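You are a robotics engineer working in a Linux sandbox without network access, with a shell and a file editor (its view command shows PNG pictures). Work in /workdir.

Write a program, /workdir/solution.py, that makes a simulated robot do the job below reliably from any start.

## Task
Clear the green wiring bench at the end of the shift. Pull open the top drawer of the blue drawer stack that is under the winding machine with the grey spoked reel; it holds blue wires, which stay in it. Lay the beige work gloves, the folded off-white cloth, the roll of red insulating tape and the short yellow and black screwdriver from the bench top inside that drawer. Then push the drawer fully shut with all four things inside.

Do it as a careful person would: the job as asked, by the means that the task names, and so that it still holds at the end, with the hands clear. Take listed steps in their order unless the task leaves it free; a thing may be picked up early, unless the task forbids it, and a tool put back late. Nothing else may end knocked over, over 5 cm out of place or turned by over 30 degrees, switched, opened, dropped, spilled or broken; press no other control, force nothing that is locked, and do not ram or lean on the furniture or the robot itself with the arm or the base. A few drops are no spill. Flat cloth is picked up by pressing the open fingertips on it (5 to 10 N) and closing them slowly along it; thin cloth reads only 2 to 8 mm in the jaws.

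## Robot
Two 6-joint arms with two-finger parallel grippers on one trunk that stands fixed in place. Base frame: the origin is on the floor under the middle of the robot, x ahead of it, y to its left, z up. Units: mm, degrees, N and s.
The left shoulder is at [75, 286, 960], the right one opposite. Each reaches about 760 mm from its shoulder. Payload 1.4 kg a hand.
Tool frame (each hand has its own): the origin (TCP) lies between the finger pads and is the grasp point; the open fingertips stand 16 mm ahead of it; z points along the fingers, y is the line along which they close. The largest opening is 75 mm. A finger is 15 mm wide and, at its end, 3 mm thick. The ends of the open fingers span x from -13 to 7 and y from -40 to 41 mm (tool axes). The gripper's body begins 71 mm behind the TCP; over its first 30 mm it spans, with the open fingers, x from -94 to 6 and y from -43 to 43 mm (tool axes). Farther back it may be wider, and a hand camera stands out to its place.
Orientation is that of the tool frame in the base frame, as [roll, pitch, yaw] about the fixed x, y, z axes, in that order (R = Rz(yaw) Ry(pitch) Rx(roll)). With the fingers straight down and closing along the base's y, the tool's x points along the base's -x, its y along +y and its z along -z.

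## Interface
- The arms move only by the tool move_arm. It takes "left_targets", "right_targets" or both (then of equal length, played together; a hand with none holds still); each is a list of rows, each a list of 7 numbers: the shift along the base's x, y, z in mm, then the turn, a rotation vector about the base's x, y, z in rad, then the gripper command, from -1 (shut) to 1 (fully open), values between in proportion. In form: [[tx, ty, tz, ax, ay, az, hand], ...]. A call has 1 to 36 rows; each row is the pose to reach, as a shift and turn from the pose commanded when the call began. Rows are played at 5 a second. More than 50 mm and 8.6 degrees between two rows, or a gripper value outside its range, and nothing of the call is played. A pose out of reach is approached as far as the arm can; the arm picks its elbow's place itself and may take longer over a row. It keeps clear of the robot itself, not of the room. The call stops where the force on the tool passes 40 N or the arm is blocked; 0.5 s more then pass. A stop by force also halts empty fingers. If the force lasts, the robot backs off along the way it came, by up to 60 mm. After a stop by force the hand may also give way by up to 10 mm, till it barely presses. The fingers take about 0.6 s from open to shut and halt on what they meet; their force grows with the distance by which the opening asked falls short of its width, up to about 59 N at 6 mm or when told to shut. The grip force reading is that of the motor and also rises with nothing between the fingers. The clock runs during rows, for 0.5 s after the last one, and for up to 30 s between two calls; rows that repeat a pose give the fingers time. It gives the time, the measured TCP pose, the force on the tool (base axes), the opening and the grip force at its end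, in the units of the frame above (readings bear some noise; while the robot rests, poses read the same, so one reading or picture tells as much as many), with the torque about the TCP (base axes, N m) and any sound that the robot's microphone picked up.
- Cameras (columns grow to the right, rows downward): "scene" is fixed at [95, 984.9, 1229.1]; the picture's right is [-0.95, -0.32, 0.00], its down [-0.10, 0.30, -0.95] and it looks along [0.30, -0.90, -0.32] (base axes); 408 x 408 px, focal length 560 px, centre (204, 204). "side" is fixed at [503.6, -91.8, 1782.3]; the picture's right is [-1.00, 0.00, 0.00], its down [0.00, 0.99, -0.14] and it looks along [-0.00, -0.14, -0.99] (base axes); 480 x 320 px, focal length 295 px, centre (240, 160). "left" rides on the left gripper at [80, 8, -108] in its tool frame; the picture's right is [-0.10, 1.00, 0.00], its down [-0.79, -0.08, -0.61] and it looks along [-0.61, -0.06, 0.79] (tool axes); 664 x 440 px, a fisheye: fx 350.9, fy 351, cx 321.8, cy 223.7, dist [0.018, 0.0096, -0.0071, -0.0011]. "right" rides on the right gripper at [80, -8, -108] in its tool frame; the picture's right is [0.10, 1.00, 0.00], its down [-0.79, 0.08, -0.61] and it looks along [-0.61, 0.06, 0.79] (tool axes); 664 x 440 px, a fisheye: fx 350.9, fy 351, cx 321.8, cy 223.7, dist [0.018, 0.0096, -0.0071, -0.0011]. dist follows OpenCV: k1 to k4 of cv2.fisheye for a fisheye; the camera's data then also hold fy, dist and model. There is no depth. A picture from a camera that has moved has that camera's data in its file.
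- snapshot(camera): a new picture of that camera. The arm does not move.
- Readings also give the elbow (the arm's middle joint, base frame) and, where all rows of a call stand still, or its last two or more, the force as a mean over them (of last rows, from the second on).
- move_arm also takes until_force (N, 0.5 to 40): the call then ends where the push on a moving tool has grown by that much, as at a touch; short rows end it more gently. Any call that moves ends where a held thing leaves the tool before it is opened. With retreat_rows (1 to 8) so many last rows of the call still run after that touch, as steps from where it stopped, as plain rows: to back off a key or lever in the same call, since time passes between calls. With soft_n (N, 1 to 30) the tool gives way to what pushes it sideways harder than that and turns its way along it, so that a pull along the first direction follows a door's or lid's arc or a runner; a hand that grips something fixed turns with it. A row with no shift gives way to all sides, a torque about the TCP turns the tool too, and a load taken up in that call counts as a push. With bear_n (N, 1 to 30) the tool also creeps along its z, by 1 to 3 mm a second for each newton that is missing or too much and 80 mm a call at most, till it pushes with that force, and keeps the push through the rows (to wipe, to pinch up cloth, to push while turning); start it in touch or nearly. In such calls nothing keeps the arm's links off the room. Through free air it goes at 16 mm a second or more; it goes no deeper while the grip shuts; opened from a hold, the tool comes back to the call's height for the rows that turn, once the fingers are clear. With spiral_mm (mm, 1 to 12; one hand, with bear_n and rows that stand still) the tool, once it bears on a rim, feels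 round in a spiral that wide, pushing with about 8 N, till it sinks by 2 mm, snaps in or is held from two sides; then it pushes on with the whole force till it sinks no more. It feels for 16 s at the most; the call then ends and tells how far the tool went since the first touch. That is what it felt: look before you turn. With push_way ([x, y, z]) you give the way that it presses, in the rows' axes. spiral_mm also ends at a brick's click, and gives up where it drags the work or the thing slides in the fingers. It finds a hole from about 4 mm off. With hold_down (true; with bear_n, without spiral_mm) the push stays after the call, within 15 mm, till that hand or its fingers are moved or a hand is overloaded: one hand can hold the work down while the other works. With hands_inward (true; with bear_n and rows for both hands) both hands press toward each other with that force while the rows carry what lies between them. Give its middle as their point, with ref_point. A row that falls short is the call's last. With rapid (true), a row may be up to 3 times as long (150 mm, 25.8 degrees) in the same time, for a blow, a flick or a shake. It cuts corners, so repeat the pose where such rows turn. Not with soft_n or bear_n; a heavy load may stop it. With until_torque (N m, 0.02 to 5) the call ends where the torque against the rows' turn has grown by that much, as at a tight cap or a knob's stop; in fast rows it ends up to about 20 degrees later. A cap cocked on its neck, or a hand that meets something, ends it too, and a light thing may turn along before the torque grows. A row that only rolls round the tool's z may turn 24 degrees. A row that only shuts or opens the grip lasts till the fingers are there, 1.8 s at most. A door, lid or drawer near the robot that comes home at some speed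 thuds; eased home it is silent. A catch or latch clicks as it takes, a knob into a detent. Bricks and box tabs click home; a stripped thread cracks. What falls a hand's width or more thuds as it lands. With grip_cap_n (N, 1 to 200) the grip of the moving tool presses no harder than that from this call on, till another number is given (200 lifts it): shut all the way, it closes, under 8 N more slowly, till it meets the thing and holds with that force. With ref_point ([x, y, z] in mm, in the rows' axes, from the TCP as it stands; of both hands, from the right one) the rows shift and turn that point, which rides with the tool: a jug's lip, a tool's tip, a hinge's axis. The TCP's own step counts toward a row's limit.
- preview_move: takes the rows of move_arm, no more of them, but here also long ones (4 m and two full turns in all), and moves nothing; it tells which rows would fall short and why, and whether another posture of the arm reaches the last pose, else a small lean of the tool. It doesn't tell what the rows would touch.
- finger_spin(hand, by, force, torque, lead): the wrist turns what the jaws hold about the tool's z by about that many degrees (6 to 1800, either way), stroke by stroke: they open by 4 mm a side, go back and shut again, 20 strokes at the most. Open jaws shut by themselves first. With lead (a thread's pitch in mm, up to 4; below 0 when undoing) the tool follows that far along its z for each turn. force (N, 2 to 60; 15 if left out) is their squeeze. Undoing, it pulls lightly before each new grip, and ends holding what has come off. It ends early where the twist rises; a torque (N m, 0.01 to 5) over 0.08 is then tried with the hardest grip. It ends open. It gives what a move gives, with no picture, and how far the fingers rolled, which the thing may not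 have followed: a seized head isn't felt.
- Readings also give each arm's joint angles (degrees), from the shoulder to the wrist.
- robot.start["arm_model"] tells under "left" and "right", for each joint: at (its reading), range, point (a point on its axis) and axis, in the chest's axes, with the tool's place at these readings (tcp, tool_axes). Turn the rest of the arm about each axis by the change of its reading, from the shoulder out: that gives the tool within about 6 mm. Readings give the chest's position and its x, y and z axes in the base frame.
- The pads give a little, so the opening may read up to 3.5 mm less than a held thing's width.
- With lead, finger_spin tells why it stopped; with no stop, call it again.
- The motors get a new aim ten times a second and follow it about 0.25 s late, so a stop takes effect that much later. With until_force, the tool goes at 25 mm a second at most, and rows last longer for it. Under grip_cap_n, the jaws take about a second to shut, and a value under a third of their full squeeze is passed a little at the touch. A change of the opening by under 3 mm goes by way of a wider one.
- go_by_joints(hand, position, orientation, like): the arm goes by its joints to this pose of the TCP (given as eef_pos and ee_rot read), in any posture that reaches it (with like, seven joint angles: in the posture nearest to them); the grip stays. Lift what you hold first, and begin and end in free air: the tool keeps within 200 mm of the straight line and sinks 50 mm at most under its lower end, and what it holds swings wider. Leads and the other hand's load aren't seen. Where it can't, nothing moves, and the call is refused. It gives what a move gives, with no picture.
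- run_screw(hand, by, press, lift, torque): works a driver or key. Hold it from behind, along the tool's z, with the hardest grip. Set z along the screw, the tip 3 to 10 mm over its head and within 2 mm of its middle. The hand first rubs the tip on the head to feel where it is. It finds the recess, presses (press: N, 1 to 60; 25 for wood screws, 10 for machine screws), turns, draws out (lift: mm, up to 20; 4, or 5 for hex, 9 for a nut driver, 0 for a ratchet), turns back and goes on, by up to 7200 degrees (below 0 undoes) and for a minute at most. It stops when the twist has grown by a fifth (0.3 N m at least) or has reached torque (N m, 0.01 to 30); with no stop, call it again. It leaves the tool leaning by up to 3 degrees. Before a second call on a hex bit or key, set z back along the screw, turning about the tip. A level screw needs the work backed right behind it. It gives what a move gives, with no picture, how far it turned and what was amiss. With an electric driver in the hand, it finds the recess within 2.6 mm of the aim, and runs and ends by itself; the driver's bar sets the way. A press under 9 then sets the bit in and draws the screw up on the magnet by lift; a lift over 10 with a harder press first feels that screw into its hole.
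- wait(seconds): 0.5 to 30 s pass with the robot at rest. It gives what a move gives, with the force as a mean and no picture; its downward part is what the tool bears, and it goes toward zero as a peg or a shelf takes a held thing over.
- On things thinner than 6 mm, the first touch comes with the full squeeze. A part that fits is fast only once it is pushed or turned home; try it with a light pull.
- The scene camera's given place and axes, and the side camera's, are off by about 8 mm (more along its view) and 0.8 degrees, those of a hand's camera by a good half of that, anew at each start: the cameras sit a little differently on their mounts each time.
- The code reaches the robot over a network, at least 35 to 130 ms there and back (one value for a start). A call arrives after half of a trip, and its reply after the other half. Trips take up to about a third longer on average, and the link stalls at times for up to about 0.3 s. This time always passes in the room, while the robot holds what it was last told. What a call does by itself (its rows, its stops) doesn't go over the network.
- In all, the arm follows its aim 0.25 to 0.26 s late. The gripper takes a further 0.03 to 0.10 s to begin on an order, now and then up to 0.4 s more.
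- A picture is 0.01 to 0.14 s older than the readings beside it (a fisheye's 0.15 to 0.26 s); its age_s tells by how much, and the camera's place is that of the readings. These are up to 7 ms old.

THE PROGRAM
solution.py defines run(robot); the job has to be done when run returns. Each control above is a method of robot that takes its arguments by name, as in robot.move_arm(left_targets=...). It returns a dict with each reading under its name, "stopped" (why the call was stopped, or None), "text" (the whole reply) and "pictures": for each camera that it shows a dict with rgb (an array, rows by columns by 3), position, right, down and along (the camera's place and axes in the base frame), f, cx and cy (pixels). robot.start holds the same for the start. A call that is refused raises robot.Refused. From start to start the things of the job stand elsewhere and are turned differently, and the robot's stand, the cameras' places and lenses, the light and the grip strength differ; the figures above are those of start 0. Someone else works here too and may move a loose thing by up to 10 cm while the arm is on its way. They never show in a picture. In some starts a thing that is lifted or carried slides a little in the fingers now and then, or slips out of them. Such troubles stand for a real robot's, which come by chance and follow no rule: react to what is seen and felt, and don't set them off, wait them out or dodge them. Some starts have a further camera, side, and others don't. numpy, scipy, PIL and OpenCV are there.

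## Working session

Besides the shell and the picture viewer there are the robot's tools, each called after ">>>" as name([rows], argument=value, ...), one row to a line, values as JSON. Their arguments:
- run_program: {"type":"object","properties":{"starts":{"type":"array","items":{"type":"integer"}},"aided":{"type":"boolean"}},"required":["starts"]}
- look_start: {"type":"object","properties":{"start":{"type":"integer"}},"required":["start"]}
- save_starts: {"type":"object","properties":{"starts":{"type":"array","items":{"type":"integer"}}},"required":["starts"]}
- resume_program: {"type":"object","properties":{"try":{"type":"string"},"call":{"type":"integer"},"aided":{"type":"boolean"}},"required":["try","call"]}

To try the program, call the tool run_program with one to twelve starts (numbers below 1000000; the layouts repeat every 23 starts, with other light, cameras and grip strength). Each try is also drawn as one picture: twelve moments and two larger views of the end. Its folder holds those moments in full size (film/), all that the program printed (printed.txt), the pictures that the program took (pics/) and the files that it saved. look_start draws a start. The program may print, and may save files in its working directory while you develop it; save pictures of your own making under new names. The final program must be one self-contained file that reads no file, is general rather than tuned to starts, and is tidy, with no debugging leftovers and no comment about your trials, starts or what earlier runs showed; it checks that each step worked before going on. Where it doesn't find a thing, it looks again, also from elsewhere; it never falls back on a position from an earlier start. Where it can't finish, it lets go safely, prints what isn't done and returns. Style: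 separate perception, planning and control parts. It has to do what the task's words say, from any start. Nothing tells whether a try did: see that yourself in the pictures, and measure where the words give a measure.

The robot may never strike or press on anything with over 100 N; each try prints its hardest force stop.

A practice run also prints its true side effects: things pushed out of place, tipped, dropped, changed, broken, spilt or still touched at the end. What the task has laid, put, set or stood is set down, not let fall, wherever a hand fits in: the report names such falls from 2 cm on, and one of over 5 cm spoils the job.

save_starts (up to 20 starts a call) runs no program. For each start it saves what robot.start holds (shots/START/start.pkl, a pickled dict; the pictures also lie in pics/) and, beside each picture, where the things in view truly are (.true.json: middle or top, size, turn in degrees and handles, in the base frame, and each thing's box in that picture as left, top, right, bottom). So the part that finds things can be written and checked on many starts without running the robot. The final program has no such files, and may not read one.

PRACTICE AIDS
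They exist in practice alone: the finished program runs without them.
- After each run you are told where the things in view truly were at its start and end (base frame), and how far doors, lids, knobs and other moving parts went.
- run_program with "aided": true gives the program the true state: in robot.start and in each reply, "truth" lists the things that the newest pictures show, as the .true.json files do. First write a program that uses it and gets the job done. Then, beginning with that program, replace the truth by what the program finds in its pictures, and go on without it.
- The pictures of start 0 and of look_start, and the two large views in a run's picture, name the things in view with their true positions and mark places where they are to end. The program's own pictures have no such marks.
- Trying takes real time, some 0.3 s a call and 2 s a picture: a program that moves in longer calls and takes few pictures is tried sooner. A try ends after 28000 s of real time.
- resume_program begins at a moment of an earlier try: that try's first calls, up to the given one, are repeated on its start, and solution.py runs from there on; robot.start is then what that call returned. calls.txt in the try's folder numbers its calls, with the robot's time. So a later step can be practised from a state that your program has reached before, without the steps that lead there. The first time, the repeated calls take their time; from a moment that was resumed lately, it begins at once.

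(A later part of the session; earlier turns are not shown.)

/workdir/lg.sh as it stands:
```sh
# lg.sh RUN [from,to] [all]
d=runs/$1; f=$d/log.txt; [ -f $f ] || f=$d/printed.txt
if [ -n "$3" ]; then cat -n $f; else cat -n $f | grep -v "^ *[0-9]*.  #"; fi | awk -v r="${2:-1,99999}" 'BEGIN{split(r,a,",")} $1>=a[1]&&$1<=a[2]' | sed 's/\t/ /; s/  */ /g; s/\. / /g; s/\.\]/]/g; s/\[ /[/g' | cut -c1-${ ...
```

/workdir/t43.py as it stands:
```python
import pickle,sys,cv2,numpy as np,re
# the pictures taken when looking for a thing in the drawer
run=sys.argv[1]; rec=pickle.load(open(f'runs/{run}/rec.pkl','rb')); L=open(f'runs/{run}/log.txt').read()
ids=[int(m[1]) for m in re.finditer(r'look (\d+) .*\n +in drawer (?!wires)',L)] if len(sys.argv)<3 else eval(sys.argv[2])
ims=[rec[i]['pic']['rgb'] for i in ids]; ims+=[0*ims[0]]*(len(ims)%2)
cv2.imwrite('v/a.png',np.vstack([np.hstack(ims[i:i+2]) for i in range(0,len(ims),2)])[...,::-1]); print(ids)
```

```bash
cd /workdir; for r in 141 70 73 82 87; do echo == $r; grep -h "laid\|plan_set_down\|plan_spread" runs/021_start$r/log.txt | sed 's/  */ /g; s/\. / /g' | cut -c1-120; grep -h "press" runs/021_start$r/log.txt | tail -4 | sed 's/  */ /g; s/\. / /g'; done; python t43.py 021_start141
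```

```text
== 141
 laid gloves [-137 128 -53 97.] true [ -1.4 4.2 633 ] tilt 13 [596.0, 669.0]
 plan_spread 5.3 s158 [ 13 35 656 74.] [ 31 29 93 -13 1 -36.]
 laid cloth [-83 57 10 150.] true [ 22.6 73.5 631 ] top 673.0 open 0.22
 plan_set_down 3.2 s41 [110 75 622 75.] [35 10 49 16 -3 4.]
 laid tape [ 85 135 50 100.] true [123.7 71.4 614 ] tilt 0 [605.0, 624.0]
 plan_set_down 4.6 s164 [-130 30 630 0.] [ 34 29 99 15 -44 75.]
 laid screwdriver [-142 -118 12 91.] true [-125.9 4.2 675 ] tilt 40 [632.0, 718.0]
 press 12.7 [120.8 74.2 624 ] aim [110 75 610.1]
 press 9.2 [-482 -126 817.8] aim [-481.6 -124.8 805.9]
 press 12.0 [-126.5 23.8 655.8] aim [-130 30 639.5]
 press 7.3 [ 28.1 -5.2 699.6] aim [ 35 -22 699.]
== 70
 laid gloves [-81 184 -30 120.] true [ 62.9 36.1 632 ] tilt 13 [596.0, 669.0]
 plan_spread 3.4 s46 [-11 100 656 5.] [27 19 67 7 4 71.]
 laid cloth [-29 111 30 170.] true [ 55.9 119.5 631 ] top 678.0 open 0.21
 plan_set_down 2.7 s96 [-110 105 622 15.] [ 37 21 73 23 -32 63.]
 laid tape [-135 -85 80 130.] true [-106.1 90.5 614 ] tilt 0 [605.0, 624.0]
 plan_set_down 7.7 s21 [-70 30 622 0.] [ 30 6 38 48 -34 72.]
 laid screwdriver [-81 -59 11 94.] true [-114.6 -45.3 614 ] tilt 166 [587.0, 642.0]
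 press 9.4 [-109.7 102.4 614.3] aim [-110 105 596.1]
 press 6.6 [-481.3 -114.7 811.2] aim [-480.6 -114.4 803.1]
 press 14.1 [-67.4 26.4 675.6] aim [-70 30 659.1]
 press 3.5 [ 0.9 -15.8 700.2] aim [ 0 -19 699.]
== 73
 laid gloves [-77 188 -30 120.] true [ 56.6 28.3 632 ] tilt 13 [596.0, 669.0]
 plan_spread 3.5 s52 [ 4 100 656 5.] [32 19 72 -3 4 76.]
 laid cloth [-14 126 30 170.] true [ 56.6 107.5 626 ] top 675.0 open 0.22
 plan_set_down 2.7 s66 [-110 105 622 0.] [ 44 17 63 43 -35 88.]
 laid tape [-135 -85 80 130.] true [-114.6 90.5 614 ] tilt 0 [605.0, 624.0]
 plan_set_down 3.4 s45 [-150 60 628 30.] [ 42 8 47 61 -20 -61.]
 laid screwdriver [-180 -129 6 83.] true [-165.5 33.9 621 ] tilt 22 [599.0, 644.0]
 press 10.6 [-110.3 104.4 620.4] aim [-110 105 603.1]
 press 10.3 [-503.7 -121.9 816 ] aim [-503.6 -120.1 803.5]
 press 10.3 [-149.6 59.4 639.6] aim [-150 60 630.1]
 press 7.4 [ 31.1 -7.7 699.1] aim [ 35 -19 699.]
== 82
 laid gloves [-81 184 -30 120.] true [ 64.3 48.8 635 ] tilt 20 [597.0, 673.0]
 plan_spread 3.5 s53 [-11 100 656 4.] [32 21 73 3 3 76.]
 laid cloth [-29 111 30 170.] true [ 48.8 105.4 641 ] top 682.0 open 0.2
 plan_set_down 2.7 s88 [-110 105 622 15.] [ 43 22 74 26 -33 70.]
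 laid tape [-135 -85 80 130.] true [-113.1 90.5 614 ] tilt 0 [605.0, 624.0]
 plan_set_down 7.3 s24 [-70 30 622 0.] [ 35 9 45 48 -34 78.]
 plan_set_down 8.3 s105 [-130 30 622 15.] [ 33 24 81 15 -31 58.]
 plan_set_down 7.3 s24 [-70 30 622 0.] [ 35 9 45 48 -34 78.]
 laid screwdriver [-81 -59 11 94.] true [-94.8 33.9 625 ] tilt 80 [601.0, 649.0]
 press 10.8 [-70.6 26.4 677.5] aim [-70 30 666.1]
 press 10.5 [-126.3 25 704.2] aim [-130 30 673.1]
 press 10.2 [-68.5 30.1 676.5] aim [-70 30 666.1]
 press 7.0 [ 29 -5 699.4] aim [ 35 -16 699.]
== 87
 laid gloves [-83 182 -30 120.] true [ 64 44 632.] tilt 12 [596.0, 669.0]
 plan_spread 2.4 s42 [-56 75 656 15.] [44 16 59 8 4 38.]
 laid cloth [-74 66 5 145.] true [ 3 67 659.] top 700.0 open 0.13
 plan_set_down 1.7 s180 [110 60 622 30.] [ -5 29 102 -13 19 -30.]
 laid tape [ 85 135 35 85.] true [144 81 632.] tilt 38 [602.0, 661.0]
 plan_set_down 1.9 s43 [-130 60 622 0.] [ 46 12 53 23 -24 40.]
 laid screwdriver [-141 -119 41 124.] true [-136 70 621.] tilt 0 [605.0, 638.0]
 press 14.1 [110 44.1 671.8] aim [110 60 652.1]
 press 8.1 [-529.9 -68 815.7] aim [-530.4 -66.8 796.1]
 press 11.5 [-130.5 59.5 622.1] aim [-130 60 610.1]
 press 8.0 [ -0.5 -13.6 697.6] aim [ 0 -28 699.]
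[7, 11, 15, 19]
```

View /workdir/v/a.png

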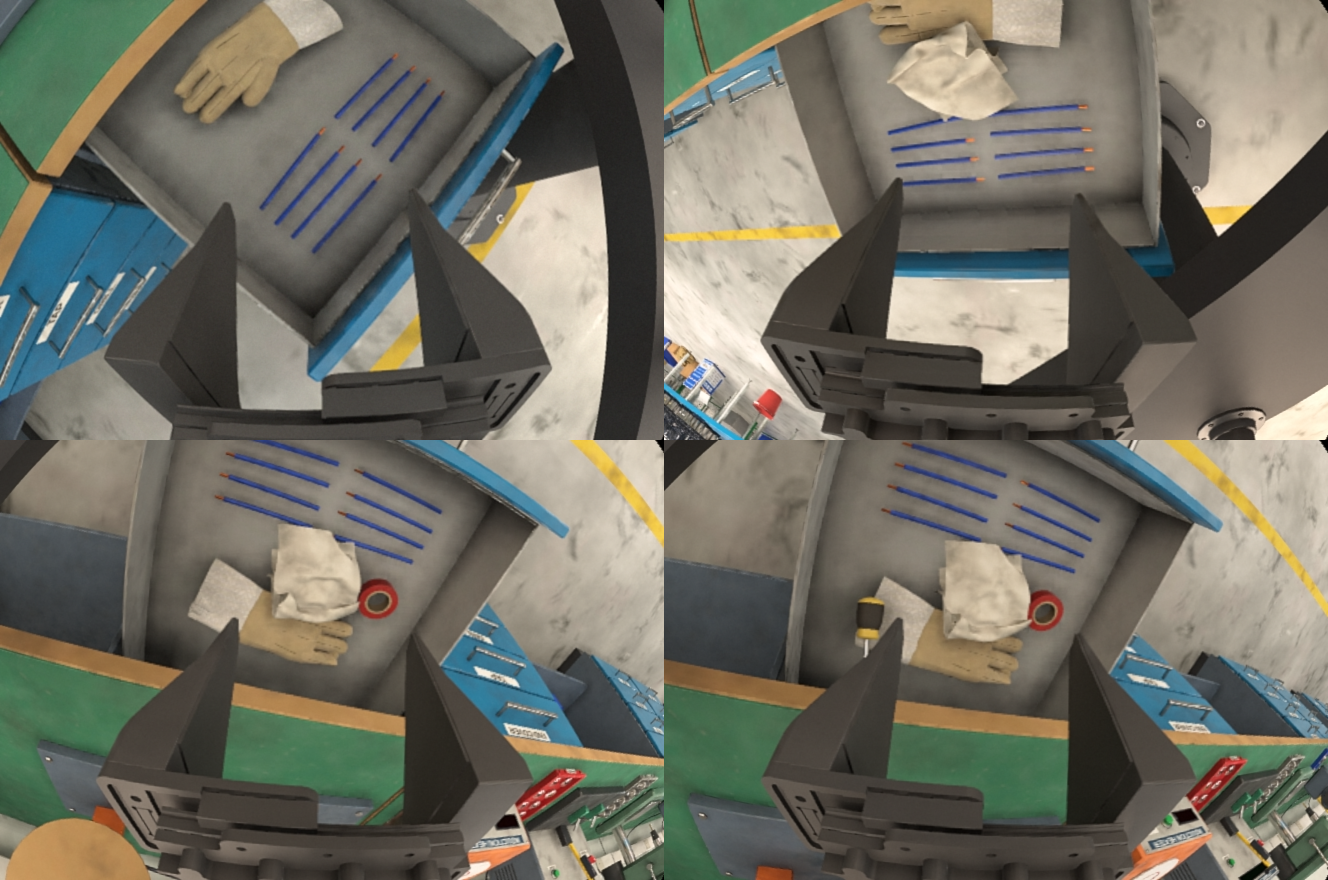

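```bash
cd /workdir && n=$(grep -n "plan_set_down" runs/021_start73/log.txt | tail -1 | cut -d: -f1); sh lg.sh 021_start73 $((n-4)),$((n+24)) all 150; echo; sh lg.sh 021_start74 3,34 all 170
```

```text
 187 #142 250s r n1 d=[-0 0 12.2] p=[-510.7 -118.7 818.4] F=[1.6 -4.9 3.2] o=58.1 g=0 
 188 #143 253s r n5 d=[0 0 0] p=[-511.1 -117.6 818 ] F=[1.5 -4 1.7] o=35.1 g=22 
 189 grip screwdriver 35.1
 190 #144 255s r n6 d=[0 -0.1 59.5] p=[-511.1 -112.9 869.7] F=[-0.3 -1.7 -2.6] o=35.1 g=22 
 191 plan_set_down 3.4 s45 [-150 60 628 30] [42 8 47 61 -20 -61]
 192 #145 262s r n23 d=[361.3 171.4 12 ] p=[-149.4 59.4 887.9] F=[-5.2 -0.2 -0.9] o=34.0 g=23 
 193 look 18 #146 r at [-149 56 886] fits [298 0] d [-1 -0.1 -0.2] [-0 -5 1.3] sum [1.1 1.7 1.5] [-0 -3.7 -2.3] drawn 366.8 373.8
 194 #147 263s r n1 d=[-0.5 4.3 -7.5] p=[-150.4 61.6 880.2] F=[-9.8 0.5 -0.7] o=34.0 g=23 
 195 #148 266s r n14 d=[0.7 -0 -184 ] p=[-152.8 63.5 696.4] F=[-5.8 -0.8 2.6] o=34.0 g=23 
 196 #149 267s r n1 d=[0.1 -0 -7 ] p=[-151.1 63.6 689.8] F=[1.3 0.6 -0.1] o=34.0 g=22 
 197 #150 268s r n1 d=[0.1 -0 -7 ] p=[-152.2 63.8 682.3] F=[-4.2 -0 1.7] o=34.0 g=21 
 198 #151 268s r n1 d=[0.1 -0 -7 ] p=[-152.3 63.8 676 ] F=[-5.3 0.3 1.8] o=34.0 g=20 
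 199 #152 269s r n1 d=[0.1 -0 -7 ] p=[-150.8 63.9 668.5] F=[-6.6 -0.3 2.4] o=34.0 g=20 
 200 #153 270s r n1 d=[0.1 -0 -7 ] p=[-150.3 63.8 660.7] F=[-5.8 0.8 2.4] o=34.0 g=21 
 201 #154 271s r n1 d=[0.1 -0 -7 ] p=[-149.9 63.4 653.9] F=[-7.3 0.4 3.6] o=34.0 g=21 
 202 #155 272s r n1 d=[0.1 -0 -7 ] p=[-150.6 63.1 647.5] F=[-6.8 0.1 3.1] o=34.0 g=21 
 203 #156 272s r n1 d=[0.1 -0 -7 ] p=[-148.7 63.2 643.6] F=[-5.5 1 2.5] o=34.0 g=20 
 204 #157 273s r n1 d=[0.1 -0 -7 ] p=[-148.1 63 643.2] F=[-8.7 0.1 7.5] o=34.0 g=22 
 205 press 10.3 [-149.6 59.4 639.6] aim [-150 60 630.1]
 206 #158 274s r n1 d=[-0.1 0 7.2] p=[-148.7 62.3 644 ] F=[3 -0.1 1 ] o=34.0 g=20 
 207 #159 276s r n3 d=[0 0 0] p=[-148.4 62.3 643.7] F=[-1.1 -0.1 1.8] o=50.0 g=0 
 208 #160 278s r n6 d=[-0.5 0 39.8] p=[-150.2 61.9 673.7] F=[8.8 0.6 -4.5] o=50.0 g=0 
 209 #161 280s r n11 d=[-0.8 0 199.8] p=[-152.8 61 871 ] F=[-0.1 -0.6 -2.5] o=50.0 g=0 
 210 -- search_drawer screwdriver #161
 211 #162 283s r n6 d=[45.8 118.2 78.8] p=[-103.8 176.4 954.9] F=[8.4 2.5 1.2] o=50.0 g=0 
 212 #163 284s r n2 d=[0 0 0] p=[-103.9 176.5 954.7] F=[2.8 0.7 -0.4] o=74.7 g=0 
 213 look 19 #164 r at [-108 174 953] fits [133 72] d [-1.3 0.2 0.1] [-4.7 -3.1 1.5] sum [-0.3 2.3 2.4] [-4.5 -2 -1.9] drawn 371.0 373.8
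 214 in drawer screwdriver 384 [-169 -128 48 80] (-78 -203 t0) (-80 -174 t0) (-80 -143 t0) (-79 -114 t0) (80 -203 t0) (83 -174 t0) (82 -145 t0) (80 -1
 215 laid screwdriver [-180 -129 6 83] true [-165.5 33.9 621 ] tilt 22 [599.0, 644.0]

 3 plan_pull 1.3 s71 [35 399 734 90] [15 61 134 2 -25 -34]
 4 plan_pull 7.7 s35 [7 332 724 90] [70 21 55 17 -35 1]
 5 #1 14s r n14 d=[-330.5 -55.6 -20.4] p=[-666.5 -13.1 993.9] F=[0.1 -0.9 0.3] o=74.9 g=0 
 6 #2 18s l n14 d=[187.8 -240.6 -262.6] p=[36.5 44.7 734.3] F=[-1.1 0.1 3.8] o=74.9 g=0 
 7 #3 19s l n2 d=[0 0 0] p=[35.9 45 733.7] F=[-0.6 0.9 2.5] o=55.9 g=0 
 8 look 0 #4 l at [39 47 720] fits [417 159] d [3.3 2.2 -0.7] [3.4 1.6 -13.9] sum [3.3 2.2 -0.7] [3.4 1.6 -13.9] drawn 0.0 0.0
 9 #5 21s l n1 d=[-4.7 1.4 8.3] p=[30.7 51 732 ] F=[1.6 -1.9 -1.9] o=55.9 g=0 
 10 #6 22s l n1 d=[0.5 -4.7 10 ] p=[29.5 49.4 734.3] F=[2 -1.9 -3.1] o=55.9 g=0 
 11 look 1 #7 l at [35 52 718] fits [383 159] d [0.2 0 0.1] [2.1 1.3 -1.7] sum [3.5 2.1 -0.6] [5.8 2.2 -16.3] drawn 0.0 0.0
 12 #8 25s l n7 d=[0.2 -53.4 -18.4] p=[32.9 -7.7 735.2] F=[-3.5 11.2 5.5] o=55.9 g=0 
 13 #9 26s l n1 d=[-3.2 3.8 -19.3] p=[34.3 -7.6 731 ] F=[-2.2 15.5 7.2] o=55.9 g=0 
 14 ! #10 27s l n1 d=[-4.6 3.7 -15.1] p=[36.1 -6.5 723.3] F=[0.8 -0.6 -0.5] o=55.9 g=0 stopped in row 1 (left hand): the force on the tool passed its limit at 40 N (the r
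 15 the left arm was stopped: stopped in row 1 (left hand): the force on the tool passed its limit at 40 N (the readings are from after the stop); the commanded pose is n
 16 #11 28s l n3 d=[0 0 0] p=[36.8 -4.3 719.3] F=[-0 0.7 0.8] o=70.1 g=0 
 17 #12 29s l n2 d=[0.1 44.1 15.7] p=[35 38 731.7] F=[2.5 -5.5 -6.1] o=70.1 g=0 
 18 -- open_drawer #12
 19 plan_pull 1.1 s41 [45 404 729 90] [23 48 118 21 -41 -16]
 20 plan_pull 7.7 s35 [7 332 724 90] [70 21 55 17 -35 1]
 21 #13 33s l n4 d=[14.2 5.4 8.2] p=[50 41 752.7] F=[-4.1 4.8 3.3] o=70.1 g=0 
 22 #14 34s l n2 d=[0 0 0] p=[50.1 40.7 752.2] F=[-2.4 3.4 1.9] o=55.9 g=0 
 23 look 2 #15 l at [54 42 742] fits [399 156] d [0.4 0.1 -0.3] [3.7 -0.3 3.4] sum [3 2.3 -0.6] [3.9 1.7 -10.2] drawn 0.0 -0.0
 24 #16 36s l n2 d=[-4.6 2.9 -15.4] p=[48 42.4 741.4] F=[0.8 0.3 3.2] o=55.9 g=0 
 25 #17 37s l n1 d=[-2.5 1.2 -4.6] p=[46 43.7 736.5] F=[1.5 0.1 2.2] o=55.9 g=0 
 26 look 3 #18 l at [53 46 727] fits [417 159] d [-0.1 0.1 0.1] [3 0.4 1.3] sum [2.9 2.4 -0.5] [6.7 2.4 -9.1] drawn 0.0 -0.0
 27 #19 42s l n8 d=[-16.9 -48.2 -27.5] p=[28.1 -3.2 708.4] F=[-3.3 6.9 3.4] o=55.9 g=0 
 28 #20 43s l n1 d=[1 -1.2 0.6] p=[28.5 -4 708.6] F=[-3.9 7.3 4.9] o=55.9 g=0 
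 29 #21 46s l n5 d=[0 0 0] p=[28.4 -5.5 709.2] F=[-1.6 3.6 2.8] o=11.5 g=27 
 30 grip handle 11.5
 31 #22 53s l n28 d=[-0.5 385.6 -10.2] p=[39.6 368.6 694.4] F=[2.3 -5 -0.4] o=11.5 g=28 
 32 #23 53s l n1 d=[-0.1 11.6 -0.4] p=[39.5 380.3 693.8] F=[1.3 -5.8 -0.3] o=11.5 g=28 
 33 #24 54s l n1 d=[0.1 -11.6 0.4] p=[38.1 377.5 694.2] F=[2.6 3.5 -0.5] o=11.5 g=27 
 34 #25 56s l n3 d=[0 0 0] p=[29.1 380.3 692.4] F=[0.9 1 -0.3] o=35.5 g=0 
```

```bash
cd /workdir && n=$(grep -n "== gloves" runs/021_start89/log.txt | head -1 | cut -d: -f1); sh lg.sh 021_start89 $n,$((n+80)) all 140
```

```text
 34 == gloves #23 61.7
 35 plan_gloves 1.7 s35 [65 145 803 90] [-27 43 86 -0 -11 -78]
 36 plan_gloves 8.2 s15 [5 145 803 90] [44 26 45 67 -48 -3]
 37 #24 67s r n6 d=[-81.1 105.2 -4.9] p=[-569.4 81.3 995 ] F=[-2.3 -3.4 2.5] o=75.0 g=0 
 38 #25 74s l n30 d=[-394.8 -624 54.9] p=[-231 191.1 1052.6] F=[3.3 10 -6.2] o=34.9 g=0 
 39 #26 76s l n2 d=[0 0 0] p=[-231.6 191.2 1052.4] F=[-0 -0.4 -0 ] o=75.0 g=0 
 40 look 6 #27 l at [-229 195 1043] fits [455 0] d [-0.1 -0.5 0.2] [0.3 2.2 -3.7] sum [1.2 -1.4 -0.8] [2.2 3.9 -9.8] drawn 373.3 374.0
 41 sight gloves (-260 -79 -1) e(-3 -6 -1) 
 42 plan_gloves 1.9 s33 [69 145 803 90] [-27 42 85 0 -13 -77]
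 43 #28 81s l n12 d=[-13.9 -150.2 -221.1] p=[-248.4 35.8 840.4] F=[-0.3 -0.8 3.8] o=75.0 g=0 
 44 #29 82s l n2 d=[0 0 0] p=[-247.5 36.6 839.3] F=[-0.4 -1.9 1.1] o=62.1 g=0 
 45 look 7 #30 l at [-246 38 824] fits [217 0] d [0.7 -0.3 0.2] [-0.1 1.7 -3.1] sum [2.2 -2.1 0 ] [1 1 -15.1] drawn 373.3 374.0
 46 still True
 47 #31 84s l n1 d=[2.2 3 -5 ] p=[-244.6 40.7 831.8] F=[-0.4 -1.8 1.3] o=62.1 g=0 
 48 #32 85s l n1 d=[-0.7 -1.1 2.5] p=[-244.8 40.7 832 ] F=[2.5 5.2 4.4] o=62.1 g=0 
 49 #33 86s l n4 d=[-0.2 -28.1 -3.8] p=[-247.3 12.2 832 ] F=[2.5 8.2 3.3] o=62.1 g=0 
 50 #34 88s l n2 d=[0.8 -3.4 -1.1] p=[-246.6 10.1 830.7] F=[2.5 7 3.1] o=62.1 g=0 
 51 #35 88s l n2 d=[0.5 -3.5 -0.6] p=[-246.1 6.2 831 ] F=[1.9 7.3 3.3] o=62.1 g=0 
 52 #36 90s l n2 d=[0.3 -3.5 -1 ] p=[-245.8 3 829.7] F=[2.8 7.4 3 ] o=62.1 g=0 
 53 #37 90s l n2 d=[0.1 -3.5 -0.6] p=[-245.4 -0.2 827.7] F=[2.5 10.4 5 ] o=62.1 g=0 
 54 #38 92s l n2 d=[-0.2 -3.6 0.2] p=[-245.5 -3.7 829.2] F=[2 6.5 3.7] o=62.1 g=0 
 55 #39 93s l n2 d=[-0.1 -3.5 -0.8] p=[-246.3 -7.1 827.4] F=[3.2 11.2 4.6] o=61.9 g=0 
 56 ! #40 94s l n2 d=[0.3 -3.6 -0.1] p=[-246.3 -6.8 828 ] F=[1.1 5.6 1.3] o=61.9 g=0 stopped in row 2 (left hand): the force on the tool pas
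 57 the left arm was stopped: stopped in row 2 (left hand): the force on the tool passed its limit at 40 N (the readings are from after the 
 58 #41 96s l n3 d=[0 0 0] p=[-246.6 -6.3 833.4] F=[2.2 8.5 2.4] o=74.5 g=0 
 59 #42 97s l n2 d=[0.1 46.1 5.2] p=[-244 39 817.5] F=[-2.7 -8.2 -6.1] o=75.0 g=0 
 60 == gloves #42 96.7
 61 plan_gloves 1.9 s33 [69 145 803 90] [-27 42 85 0 -13 -77]
 62 #43 101s l n11 d=[154.1 119.7 189.4] p=[-91.8 155.6 1016.3] F=[0.2 -5.2 1.1] o=75.0 g=0 
 63 look 8 #44 l at [-90 157 1008] fits [304 0] d [-0.1 -0.4 0.2] [0.1 1.7 -1 ] sum [0.7 -0.8 -0.4] [1.5 1.9 -7.8] drawn 373.3 374.0
 64 sight gloves (-262 -79 -1) e(-6 -7 -1) 
 65 plan_gloves 2.0 s33 [68 145 803 90] [-27 42 85 0 -12 -78]
 66 plan_gloves 9.8 s10 [8 145 803 90] [44 24 41 70 -48 -2]
 67 #45 106s l n11 d=[-156.2 -114.7 -183.7] p=[-245.4 44 841 ] F=[2 8.1 6 ] o=75.0 g=0 
 68 #46 108s l n2 d=[0 0 0] p=[-245.8 44.1 840.7] F=[1.9 4.5 3.2] o=62.1 g=0 
 69 look 9 #47 l at [-245 45 826] fits [224 0] d [0.5 -0.2 0.3] [-1 1.6 -1.9] sum [2.1 -2.2 0.1] [0.5 0.9 -15 ] drawn 373.3 374.0
 70 still True
 71 #48 109s l n1 d=[-1.1 -4.5 -6.3] p=[-247.5 39.9 838.4] F=[3.5 9.1 5.6] o=62.1 g=0 
 72 #49 110s l n1 d=[0.7 -0.3 -4 ] p=[-247.9 38.7 834.1] F=[2.1 4.6 1.9] o=62.1 g=0 
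 73 #50 112s l n4 d=[-0.2 -28.1 -3.7] p=[-249.5 11.2 831.4] F=[3.3 12.6 6.1] o=62.1 g=0 
 74 #51 113s l n2 d=[1.2 -3.5 -0.9] p=[-249.3 7.7 830.7] F=[3.5 11.9 5.9] o=62.1 g=0 
 75 #52 114s l n2 d=[1.1 -3.5 -0.7] p=[-248 4 830.6] F=[1.7 6.8 3.4] o=62.1 g=0 
 76 #53 115s l n2 d=[0.4 -3.5 -0.9] p=[-248.7 1.1 829.3] F=[2.4 7.1 3.6] o=62.1 g=0 
 77 #54 116s l n2 d=[0.7 -3.5 -0.5] p=[-247.6 -2.6 828.6] F=[2.1 7.3 3.5] o=62.1 g=0 
 78 #55 117s l n2 d=[0.2 -3.5 -0.4] p=[-246.6 -6.4 828.2] F=[2.8 10.4 4.5] o=62.1 g=0 
 79 ! #56 118s l n2 d=[-0.3 -3.5 -0.4] p=[-247.1 -6.9 828.6] F=[0.1 5.4 1.1] o=61.9 g=0 stopped in row 2 (left hand): the force on the tool 
 80 the left arm was stopped: stopped in row 2 (left hand): the force on the tool passed its limit at 40 N (the readings are from after the 
 81 #57 120s l n3 d=[0 0 0] p=[-247.6 -6.4 834.2] F=[2.2 7.8 1.9] o=74.5 g=0 
 82 #58 121s l n2 d=[-0.2 46.1 5.4] p=[-245.2 39.8 818.5] F=[-0.8 -6.4 -2.3] o=75.0 g=0 
 83 == gloves #58 121.0
 84 plan_gloves 2.0 s33 [68 145 803 90] [-27 42 85 0 -12 -78]
 85 plan_gloves 9.8 s10 [8 145 803 90] [44 24 41 70 -48 -2]
 86 #59 126s l n11 d=[152.4 119.2 189.1] p=[-95.9 154 1015.6] F=[1.1 -7.4 0.3] o=75.0 g=0 
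 87 look 10 #60 l at [-94 156 1008] fits [305 0] d [-0.2 -0.2 0.2] [0.2 1.9 -0.2] sum [0.6 -0.7 -0.4] [1.5 1.9 -7.7] drawn 373.3 374.0
 88 sight gloves (-262 -80 -2) e(-6 -7 -2) 
 89 plan_gloves 2.0 s33 [68 145 803 90] [-27 43 86 -0 -12 -78]
 90 plan_gloves 9.4 s11 [8 145 803 90] [44 24 42 69 -48 -3]
 91 #61 131s l n11 d=[-151.8 -113.2 -182.6] p=[-246.5 45.6 842.1] F=[1.6 4 4.2] o=75.0 g=0 
 92 #62 132s l n2 d=[0 0 0] p=[-246.3 45.5 842.1] F=[2 5 3] o=61.9 g=0 
 93 look 11 #63 l at [-246 47 827] fits [220 0] d [0.4 -0.1 0.2] [-1.4 1.6 -1.2] sum [2.1 -2.2 0.1] [0.1 1 -14.8] drawn 373.3 374.0
 94 still True
 95 #64 134s l n1 d=[0.2 -6.1 -7.9] p=[-246.1 39.9 835.7] F=[1.1 2.7 2.8] o=61.9 g=0 
 96 #65 134s l n1 d=[-0.1 -0.5 -1.5] p=[-246.8 39.1 835.7] F=[2 4.5 3.5] o=61.9 g=0 
 97 #66 136s l n4 d=[-0.2 -28.1 -3.7] p=[-247.7 9.5 833.8] F=[2.9 7.1 4.1] o=61.9 g=0 
 98 #67 137s l n2 d=[0.6 -3.3 -2.2] p=[-247.7 6.5 831 ] F=[1.7 6.5 3.3] o=61.9 g=0 
 99 #68 138s l n2 d=[0.6 -3.4 -1 ] p=[-246.3 2.6 831.6] F=[1.9 9.5 4.3] o=61.9 g=0 
 100 #69 139s l n2 d=[-0.1 -3.4 -1.6] p=[-247.3 -0.6 829 ] F=[1.6 8.1 3.6] o=61.9 g=0 
 101 #70 140s l n2 d=[0.4 -3.5 -0.5] p=[-246.8 -3.9 828.4] F=[2.1 10.5 4.7] o=61.9 g=0 
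 102 #71 141s l n2 d=[0.1 -3.5 -0.4] p=[-246.1 -7.1 827.4] F=[5.4 18.3 7.6] o=61.9 g=0 
 103 press 1.0 [-245.6 -5.3 812.2] aim [-246 -4.5 812.9]
 104 #72 142s l n1 d=[0 1 -0] p=[-246.3 -7.1 828.3] F=[-0.9 1.6 0.7] o=61.9 g=0 
 105 #73 143s l n1 d=[-0.2 4 -0.1] p=[-247 -0.7 814.1] F=[0.4 2.3 1.9] o=62.1 g=0 
 106 #74 144s l n1 d=[0.5 -2.3 14.1] p=[-245.6 -2.5 822 ] F=[-3.3 -12.2 -8.2] o=61.9 g=0 
 107 #75 144s l n1 d=[-0.9 -0.5 6.2] p=[-246.1 -3.5 830.4] F=[-1.9 -6 -3.7] o=61.9 g=0 
 108 #76 146s l n5 d=[0 0 0] p=[-245.6 -3.6 833.3] F=[-1.9 -5.3 -0.4] o=26.4 g=52 
 109 grip gloves 26.4
 110 #77 148s l n3 d=[0.1 0.3 25 ] p=[-244.1 -1.8 845.7] F=[-2.3 -7.6 -5.5] o=26.4 g=52 
 111 #78 156s l n36 d=[280.3 -7.5 136.1] p=[35 -9.6 986.3] F=[-2.7 10.3 -0.7] o=26.2 g=52 
 112 #79 157s l n3 d=[35 -0.2 -0.1] p=[70.1 -9.7 987.4] F=[-2.8 8.8 0 ] o=26.2 g=52 
 113 #80 160s l n10 d=[1.2 128.5 -43.7] p=[68.4 120.1 933.8] F=[-0.4 0.4 -3.9] o=26.2 g=52 
 114 #81 160s l n1 d=[1.5 -2.2 11.9] p=[70.4 118.1 947.5] F=[3.2 -11.5 -2.1] o=26.2 g=52 
```

```bash
cd /workdir && for n in tape cloth gloves; do grep -h -B1 "laid $n" runs/02[01]*/log.txt | grep -v "^--" | sed 's/ (.*//; s/  */ /g; s/\. / /g; s/\.\]/]/g; s/tilt.*//; s/top.*//' | paste - - | cut -c1-130 | head -18; done; sed -n '/^def find_in_drawer/,$p' src/b3_things.py
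```

```text
 in drawer tape 1632 [144 212 56 136]	 laid tape [146 194 65 115] true [184.6 92.6 614 ] 
 in drawer tape 2816 [ 64 144 21 104]	 laid tape [ 65 115 50 100] true [ 99 63.6 618 ] 
 in drawer tape 2512 [-168 -92 51 132]	 laid tape [-155 -105 80 130] true [-127.3 89.1 614 ] 
 in drawer tape 2560 [-164 -87 55 136]	 laid tape [-155 -105 80 130] true [-124.5 91.9 614 ] 
 in drawer tape 2224 [-192 -116 84 160]	 laid tape [-193 -147 95 145] true [-154.9 119.5 614 ] 
 in drawer tape 3088 [-53 28 7 96]	 laid tape [-15 35 50 100] true [ -2 71 647] 
 in drawer tape 2624 [ 62 168 32 117]	 laid tape [ 85 135 50 100] true [123.7 71.4 614 ] 
 in drawer tape 2464 [-144 -68 52 132]	 laid tape [-135 -85 80 130] true [-106.1 90.5 614 ] 
 in drawer tape 1968 [-148 -72 52 128]	 laid tape [-135 -85 80 130] true [-114.6 90.5 614 ] 
 in drawer tape 2544 [-152 -72 52 132]	 laid tape [-135 -85 80 130] true [-112.4 92.6 614 ] 
 in drawer tape 2192 [-136 -56 56 132]	 laid tape [-134 -86 81 129] true [-103.2 96.2 614 ] 
 in drawer tape 2656 [-152 -72 60 140]	 laid tape [-135 -85 80 130] true [-112.4 98.3 614 ] 
 in drawer tape 2432 [-152 -76 52 130]	 laid tape [-135 -85 80 130] true [-113.1 90.5 614 ] 
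 in drawer tape 2256 [-152 -72 56 132]	 laid tape [-135 -85 80 130] true [-113.8 94 614 ] 
 in drawer tape 2256 [-140 -65 56 132]	 laid tape [-134 -86 81 129] true [-103.2 96.2 614 ] 
 in drawer tape 2704 [-148 -68 56 136]	 laid tape [-135 -85 80 130] true [-111.7 93.3 614 ] 
 in drawer tape 2640 [112 188 28 116]	 laid tape [ 85 135 35 85] true [144 81 632] 
 in drawer tape 2096 [-148 -72 52 172]	 laid tape [-135 -85 80 130] true [-110.3 90.5 614 ] 
 in drawer cloth 14672 [ 8 176 16 152]	 laid cloth [-23 117 10 150] true [ 89.8 70 628 ] 
 in drawer cloth 14864 [-56 88 -4 144]	 laid cloth [-98 42 10 150] true [ 17 63.6 616 ] 
 in drawer cloth 12064 [-150 186 -44 232]	 laid cloth [-74 66 30 170] true [-16.3 101.1 629 ] 
 in drawer cloth 22272 [-48 148 -8 160]	 laid cloth [-74 66 30 170] true [ 13.4 98.3 641 ] 
 in drawer cloth 12704 [-89 153 -44 168]	 laid cloth [-104 36 30 170] true [-31.8 108.2 635 ] 
 in drawer cloth 21312 [-112 112 -24 164]	 laid cloth [-119 21 5 145] true [-47 90 639] 
 in drawer cloth 15152 [-56 112 12 144]	 laid cloth [-83 57 10 150] true [ 22.6 73.5 631 ] 
 in drawer cloth 15616 [-28 176 36 176]	 laid cloth [-29 111 30 170] true [ 55.9 119.5 631 ] 
 in drawer cloth 3600 [-52 188 8 228]	 laid cloth [-14 126 30 170] true [ 56.6 107.5 626 ] 
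 in drawer cloth 15040 [-123 188 -40 199]	 laid cloth [-14 126 30 170] true [ 58.7 101.1 633 ] 
 in drawer cloth 5760 [-140 184 -5 228]	 laid cloth [-68 72 10 150] true [ 25.5 72.1 644 ] 
 in drawer cloth 13728 [-20 184 -9 183]	 laid cloth [-14 126 30 170] true [ 57.3 108.2 629 ] 
 in drawer cloth 5824 [-12 200 24 232]	 laid cloth [-29 111 30 170] true [ 48.8 105.4 641 ] 
 in drawer cloth 12208 [-68 192 -44 176]	 laid cloth [-14 126 30 170] true [ 62.9 101.1 637 ] 
 in drawer cloth 13696 [-28 148 28 156]	 laid cloth [-68 72 10 150] true [ 33.2 94 638 ] 
 in drawer cloth 16704 [-144 188 -40 203]	 laid cloth [-14 126 30 170] true [ 60.1 96.9 636 ] 
 in drawer cloth 9872 [-44 180 -36 112]	 laid cloth [-74 66 5 145] true [ 3 67 659] 
 in drawer cloth 13024 [ 12 160 -8 120]	 laid cloth [-20 120 11 151] true [ 79.2 56.6 637 ] 
 in drawer gloves 12800 [ 4 188 -44 48]	 laid gloves [-81 184 -53 97] true [ 74.2 -3.5 632 ] 
 in drawer gloves 16864 [ 16 192 -40 76]	 laid gloves [-83 182 -30 120] true [ 70.7 26.9 632 ] 
 in drawer gloves 16720 [ 0 172 -44 76]	 laid gloves [-77 188 -30 120] true [ 56.6 35.4 632 ] 
 in drawer gloves 16960 [ 4 176 -36 84]	 laid gloves [-81 184 -30 120] true [ 61.5 38.9 632 ] 
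 in drawer gloves 6352 [ -4 116 -20 96]	 laid gloves [-83 182 -30 120] true [ 57 43 632] 
 in drawer gloves 13040 [-76 108 -44 48]	 laid gloves [-137 128 -53 97] true [ -1.4 4.2 633 ] 
 in drawer gloves 17808 [ -3 176 -44 76]	 laid gloves [-81 184 -30 120] true [ 62.9 36.1 632 ] 
 in drawer gloves 16224 [ -8 168 -44 68]	 laid gloves [-77 188 -30 120] true [ 56.6 28.3 632 ] 
 in drawer gloves 16928 [-12 168 -44 72]	 laid gloves [-77 188 -30 120] true [ 54.4 30.4 632 ] 
 in drawer gloves 16384 [ -8 169 -44 68]	 laid gloves [-78 187 -30 120] true [ 57.3 30.4 632 ] 
 in drawer gloves 16240 [-20 160 -44 68]	 laid gloves [-77 188 -30 120] true [ 49.5 25.5 632 ] 
 in drawer gloves 19184 [ 0 180 -32 96]	 laid gloves [-81 184 -30 120] true [ 64.3 48.8 635 ] 
 in drawer gloves 19888 [ 0 180 -40 91]	 laid gloves [-79 186 -30 120] true [ 65.8 44.5 635 ] 
 in drawer gloves 16624 [-12 168 -44 68]	 laid gloves [-77 188 -30 120] true [ 53.7 28.3 633 ] 
 in drawer gloves 17728 [ -8 172 -44 76]	 laid gloves [-79 186 -30 120] true [ 57.3 37.5 632 ] 
 in drawer gloves 4832 [ 4 116 -12 96]	 laid gloves [-83 182 -30 120] true [ 64 44 632] 
 in drawer gloves 17456 [ -9 172 -44 72]	 laid gloves [-82 183 -30 120] true [ 62.2 29.7 632 ] 
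def find_in_drawer(picture, name, drawn):
    """A box round what has the colour of a thing in the drawer, or None if there is too little of it."""
    material, least_area = TELLTALES[name]
    area = np.add(open_floor(drawn, 12)[:4], (0, 0, -50, 0))
    points, mask = top_view(picture, material, area, FLOOR + 12, bench_solids(drawn))
    if mask.sum() * GRID ** 2 < least_area:
        return None
    return box_round(np.percentile(points[mask], (3, 97), axis=0), 8)
```

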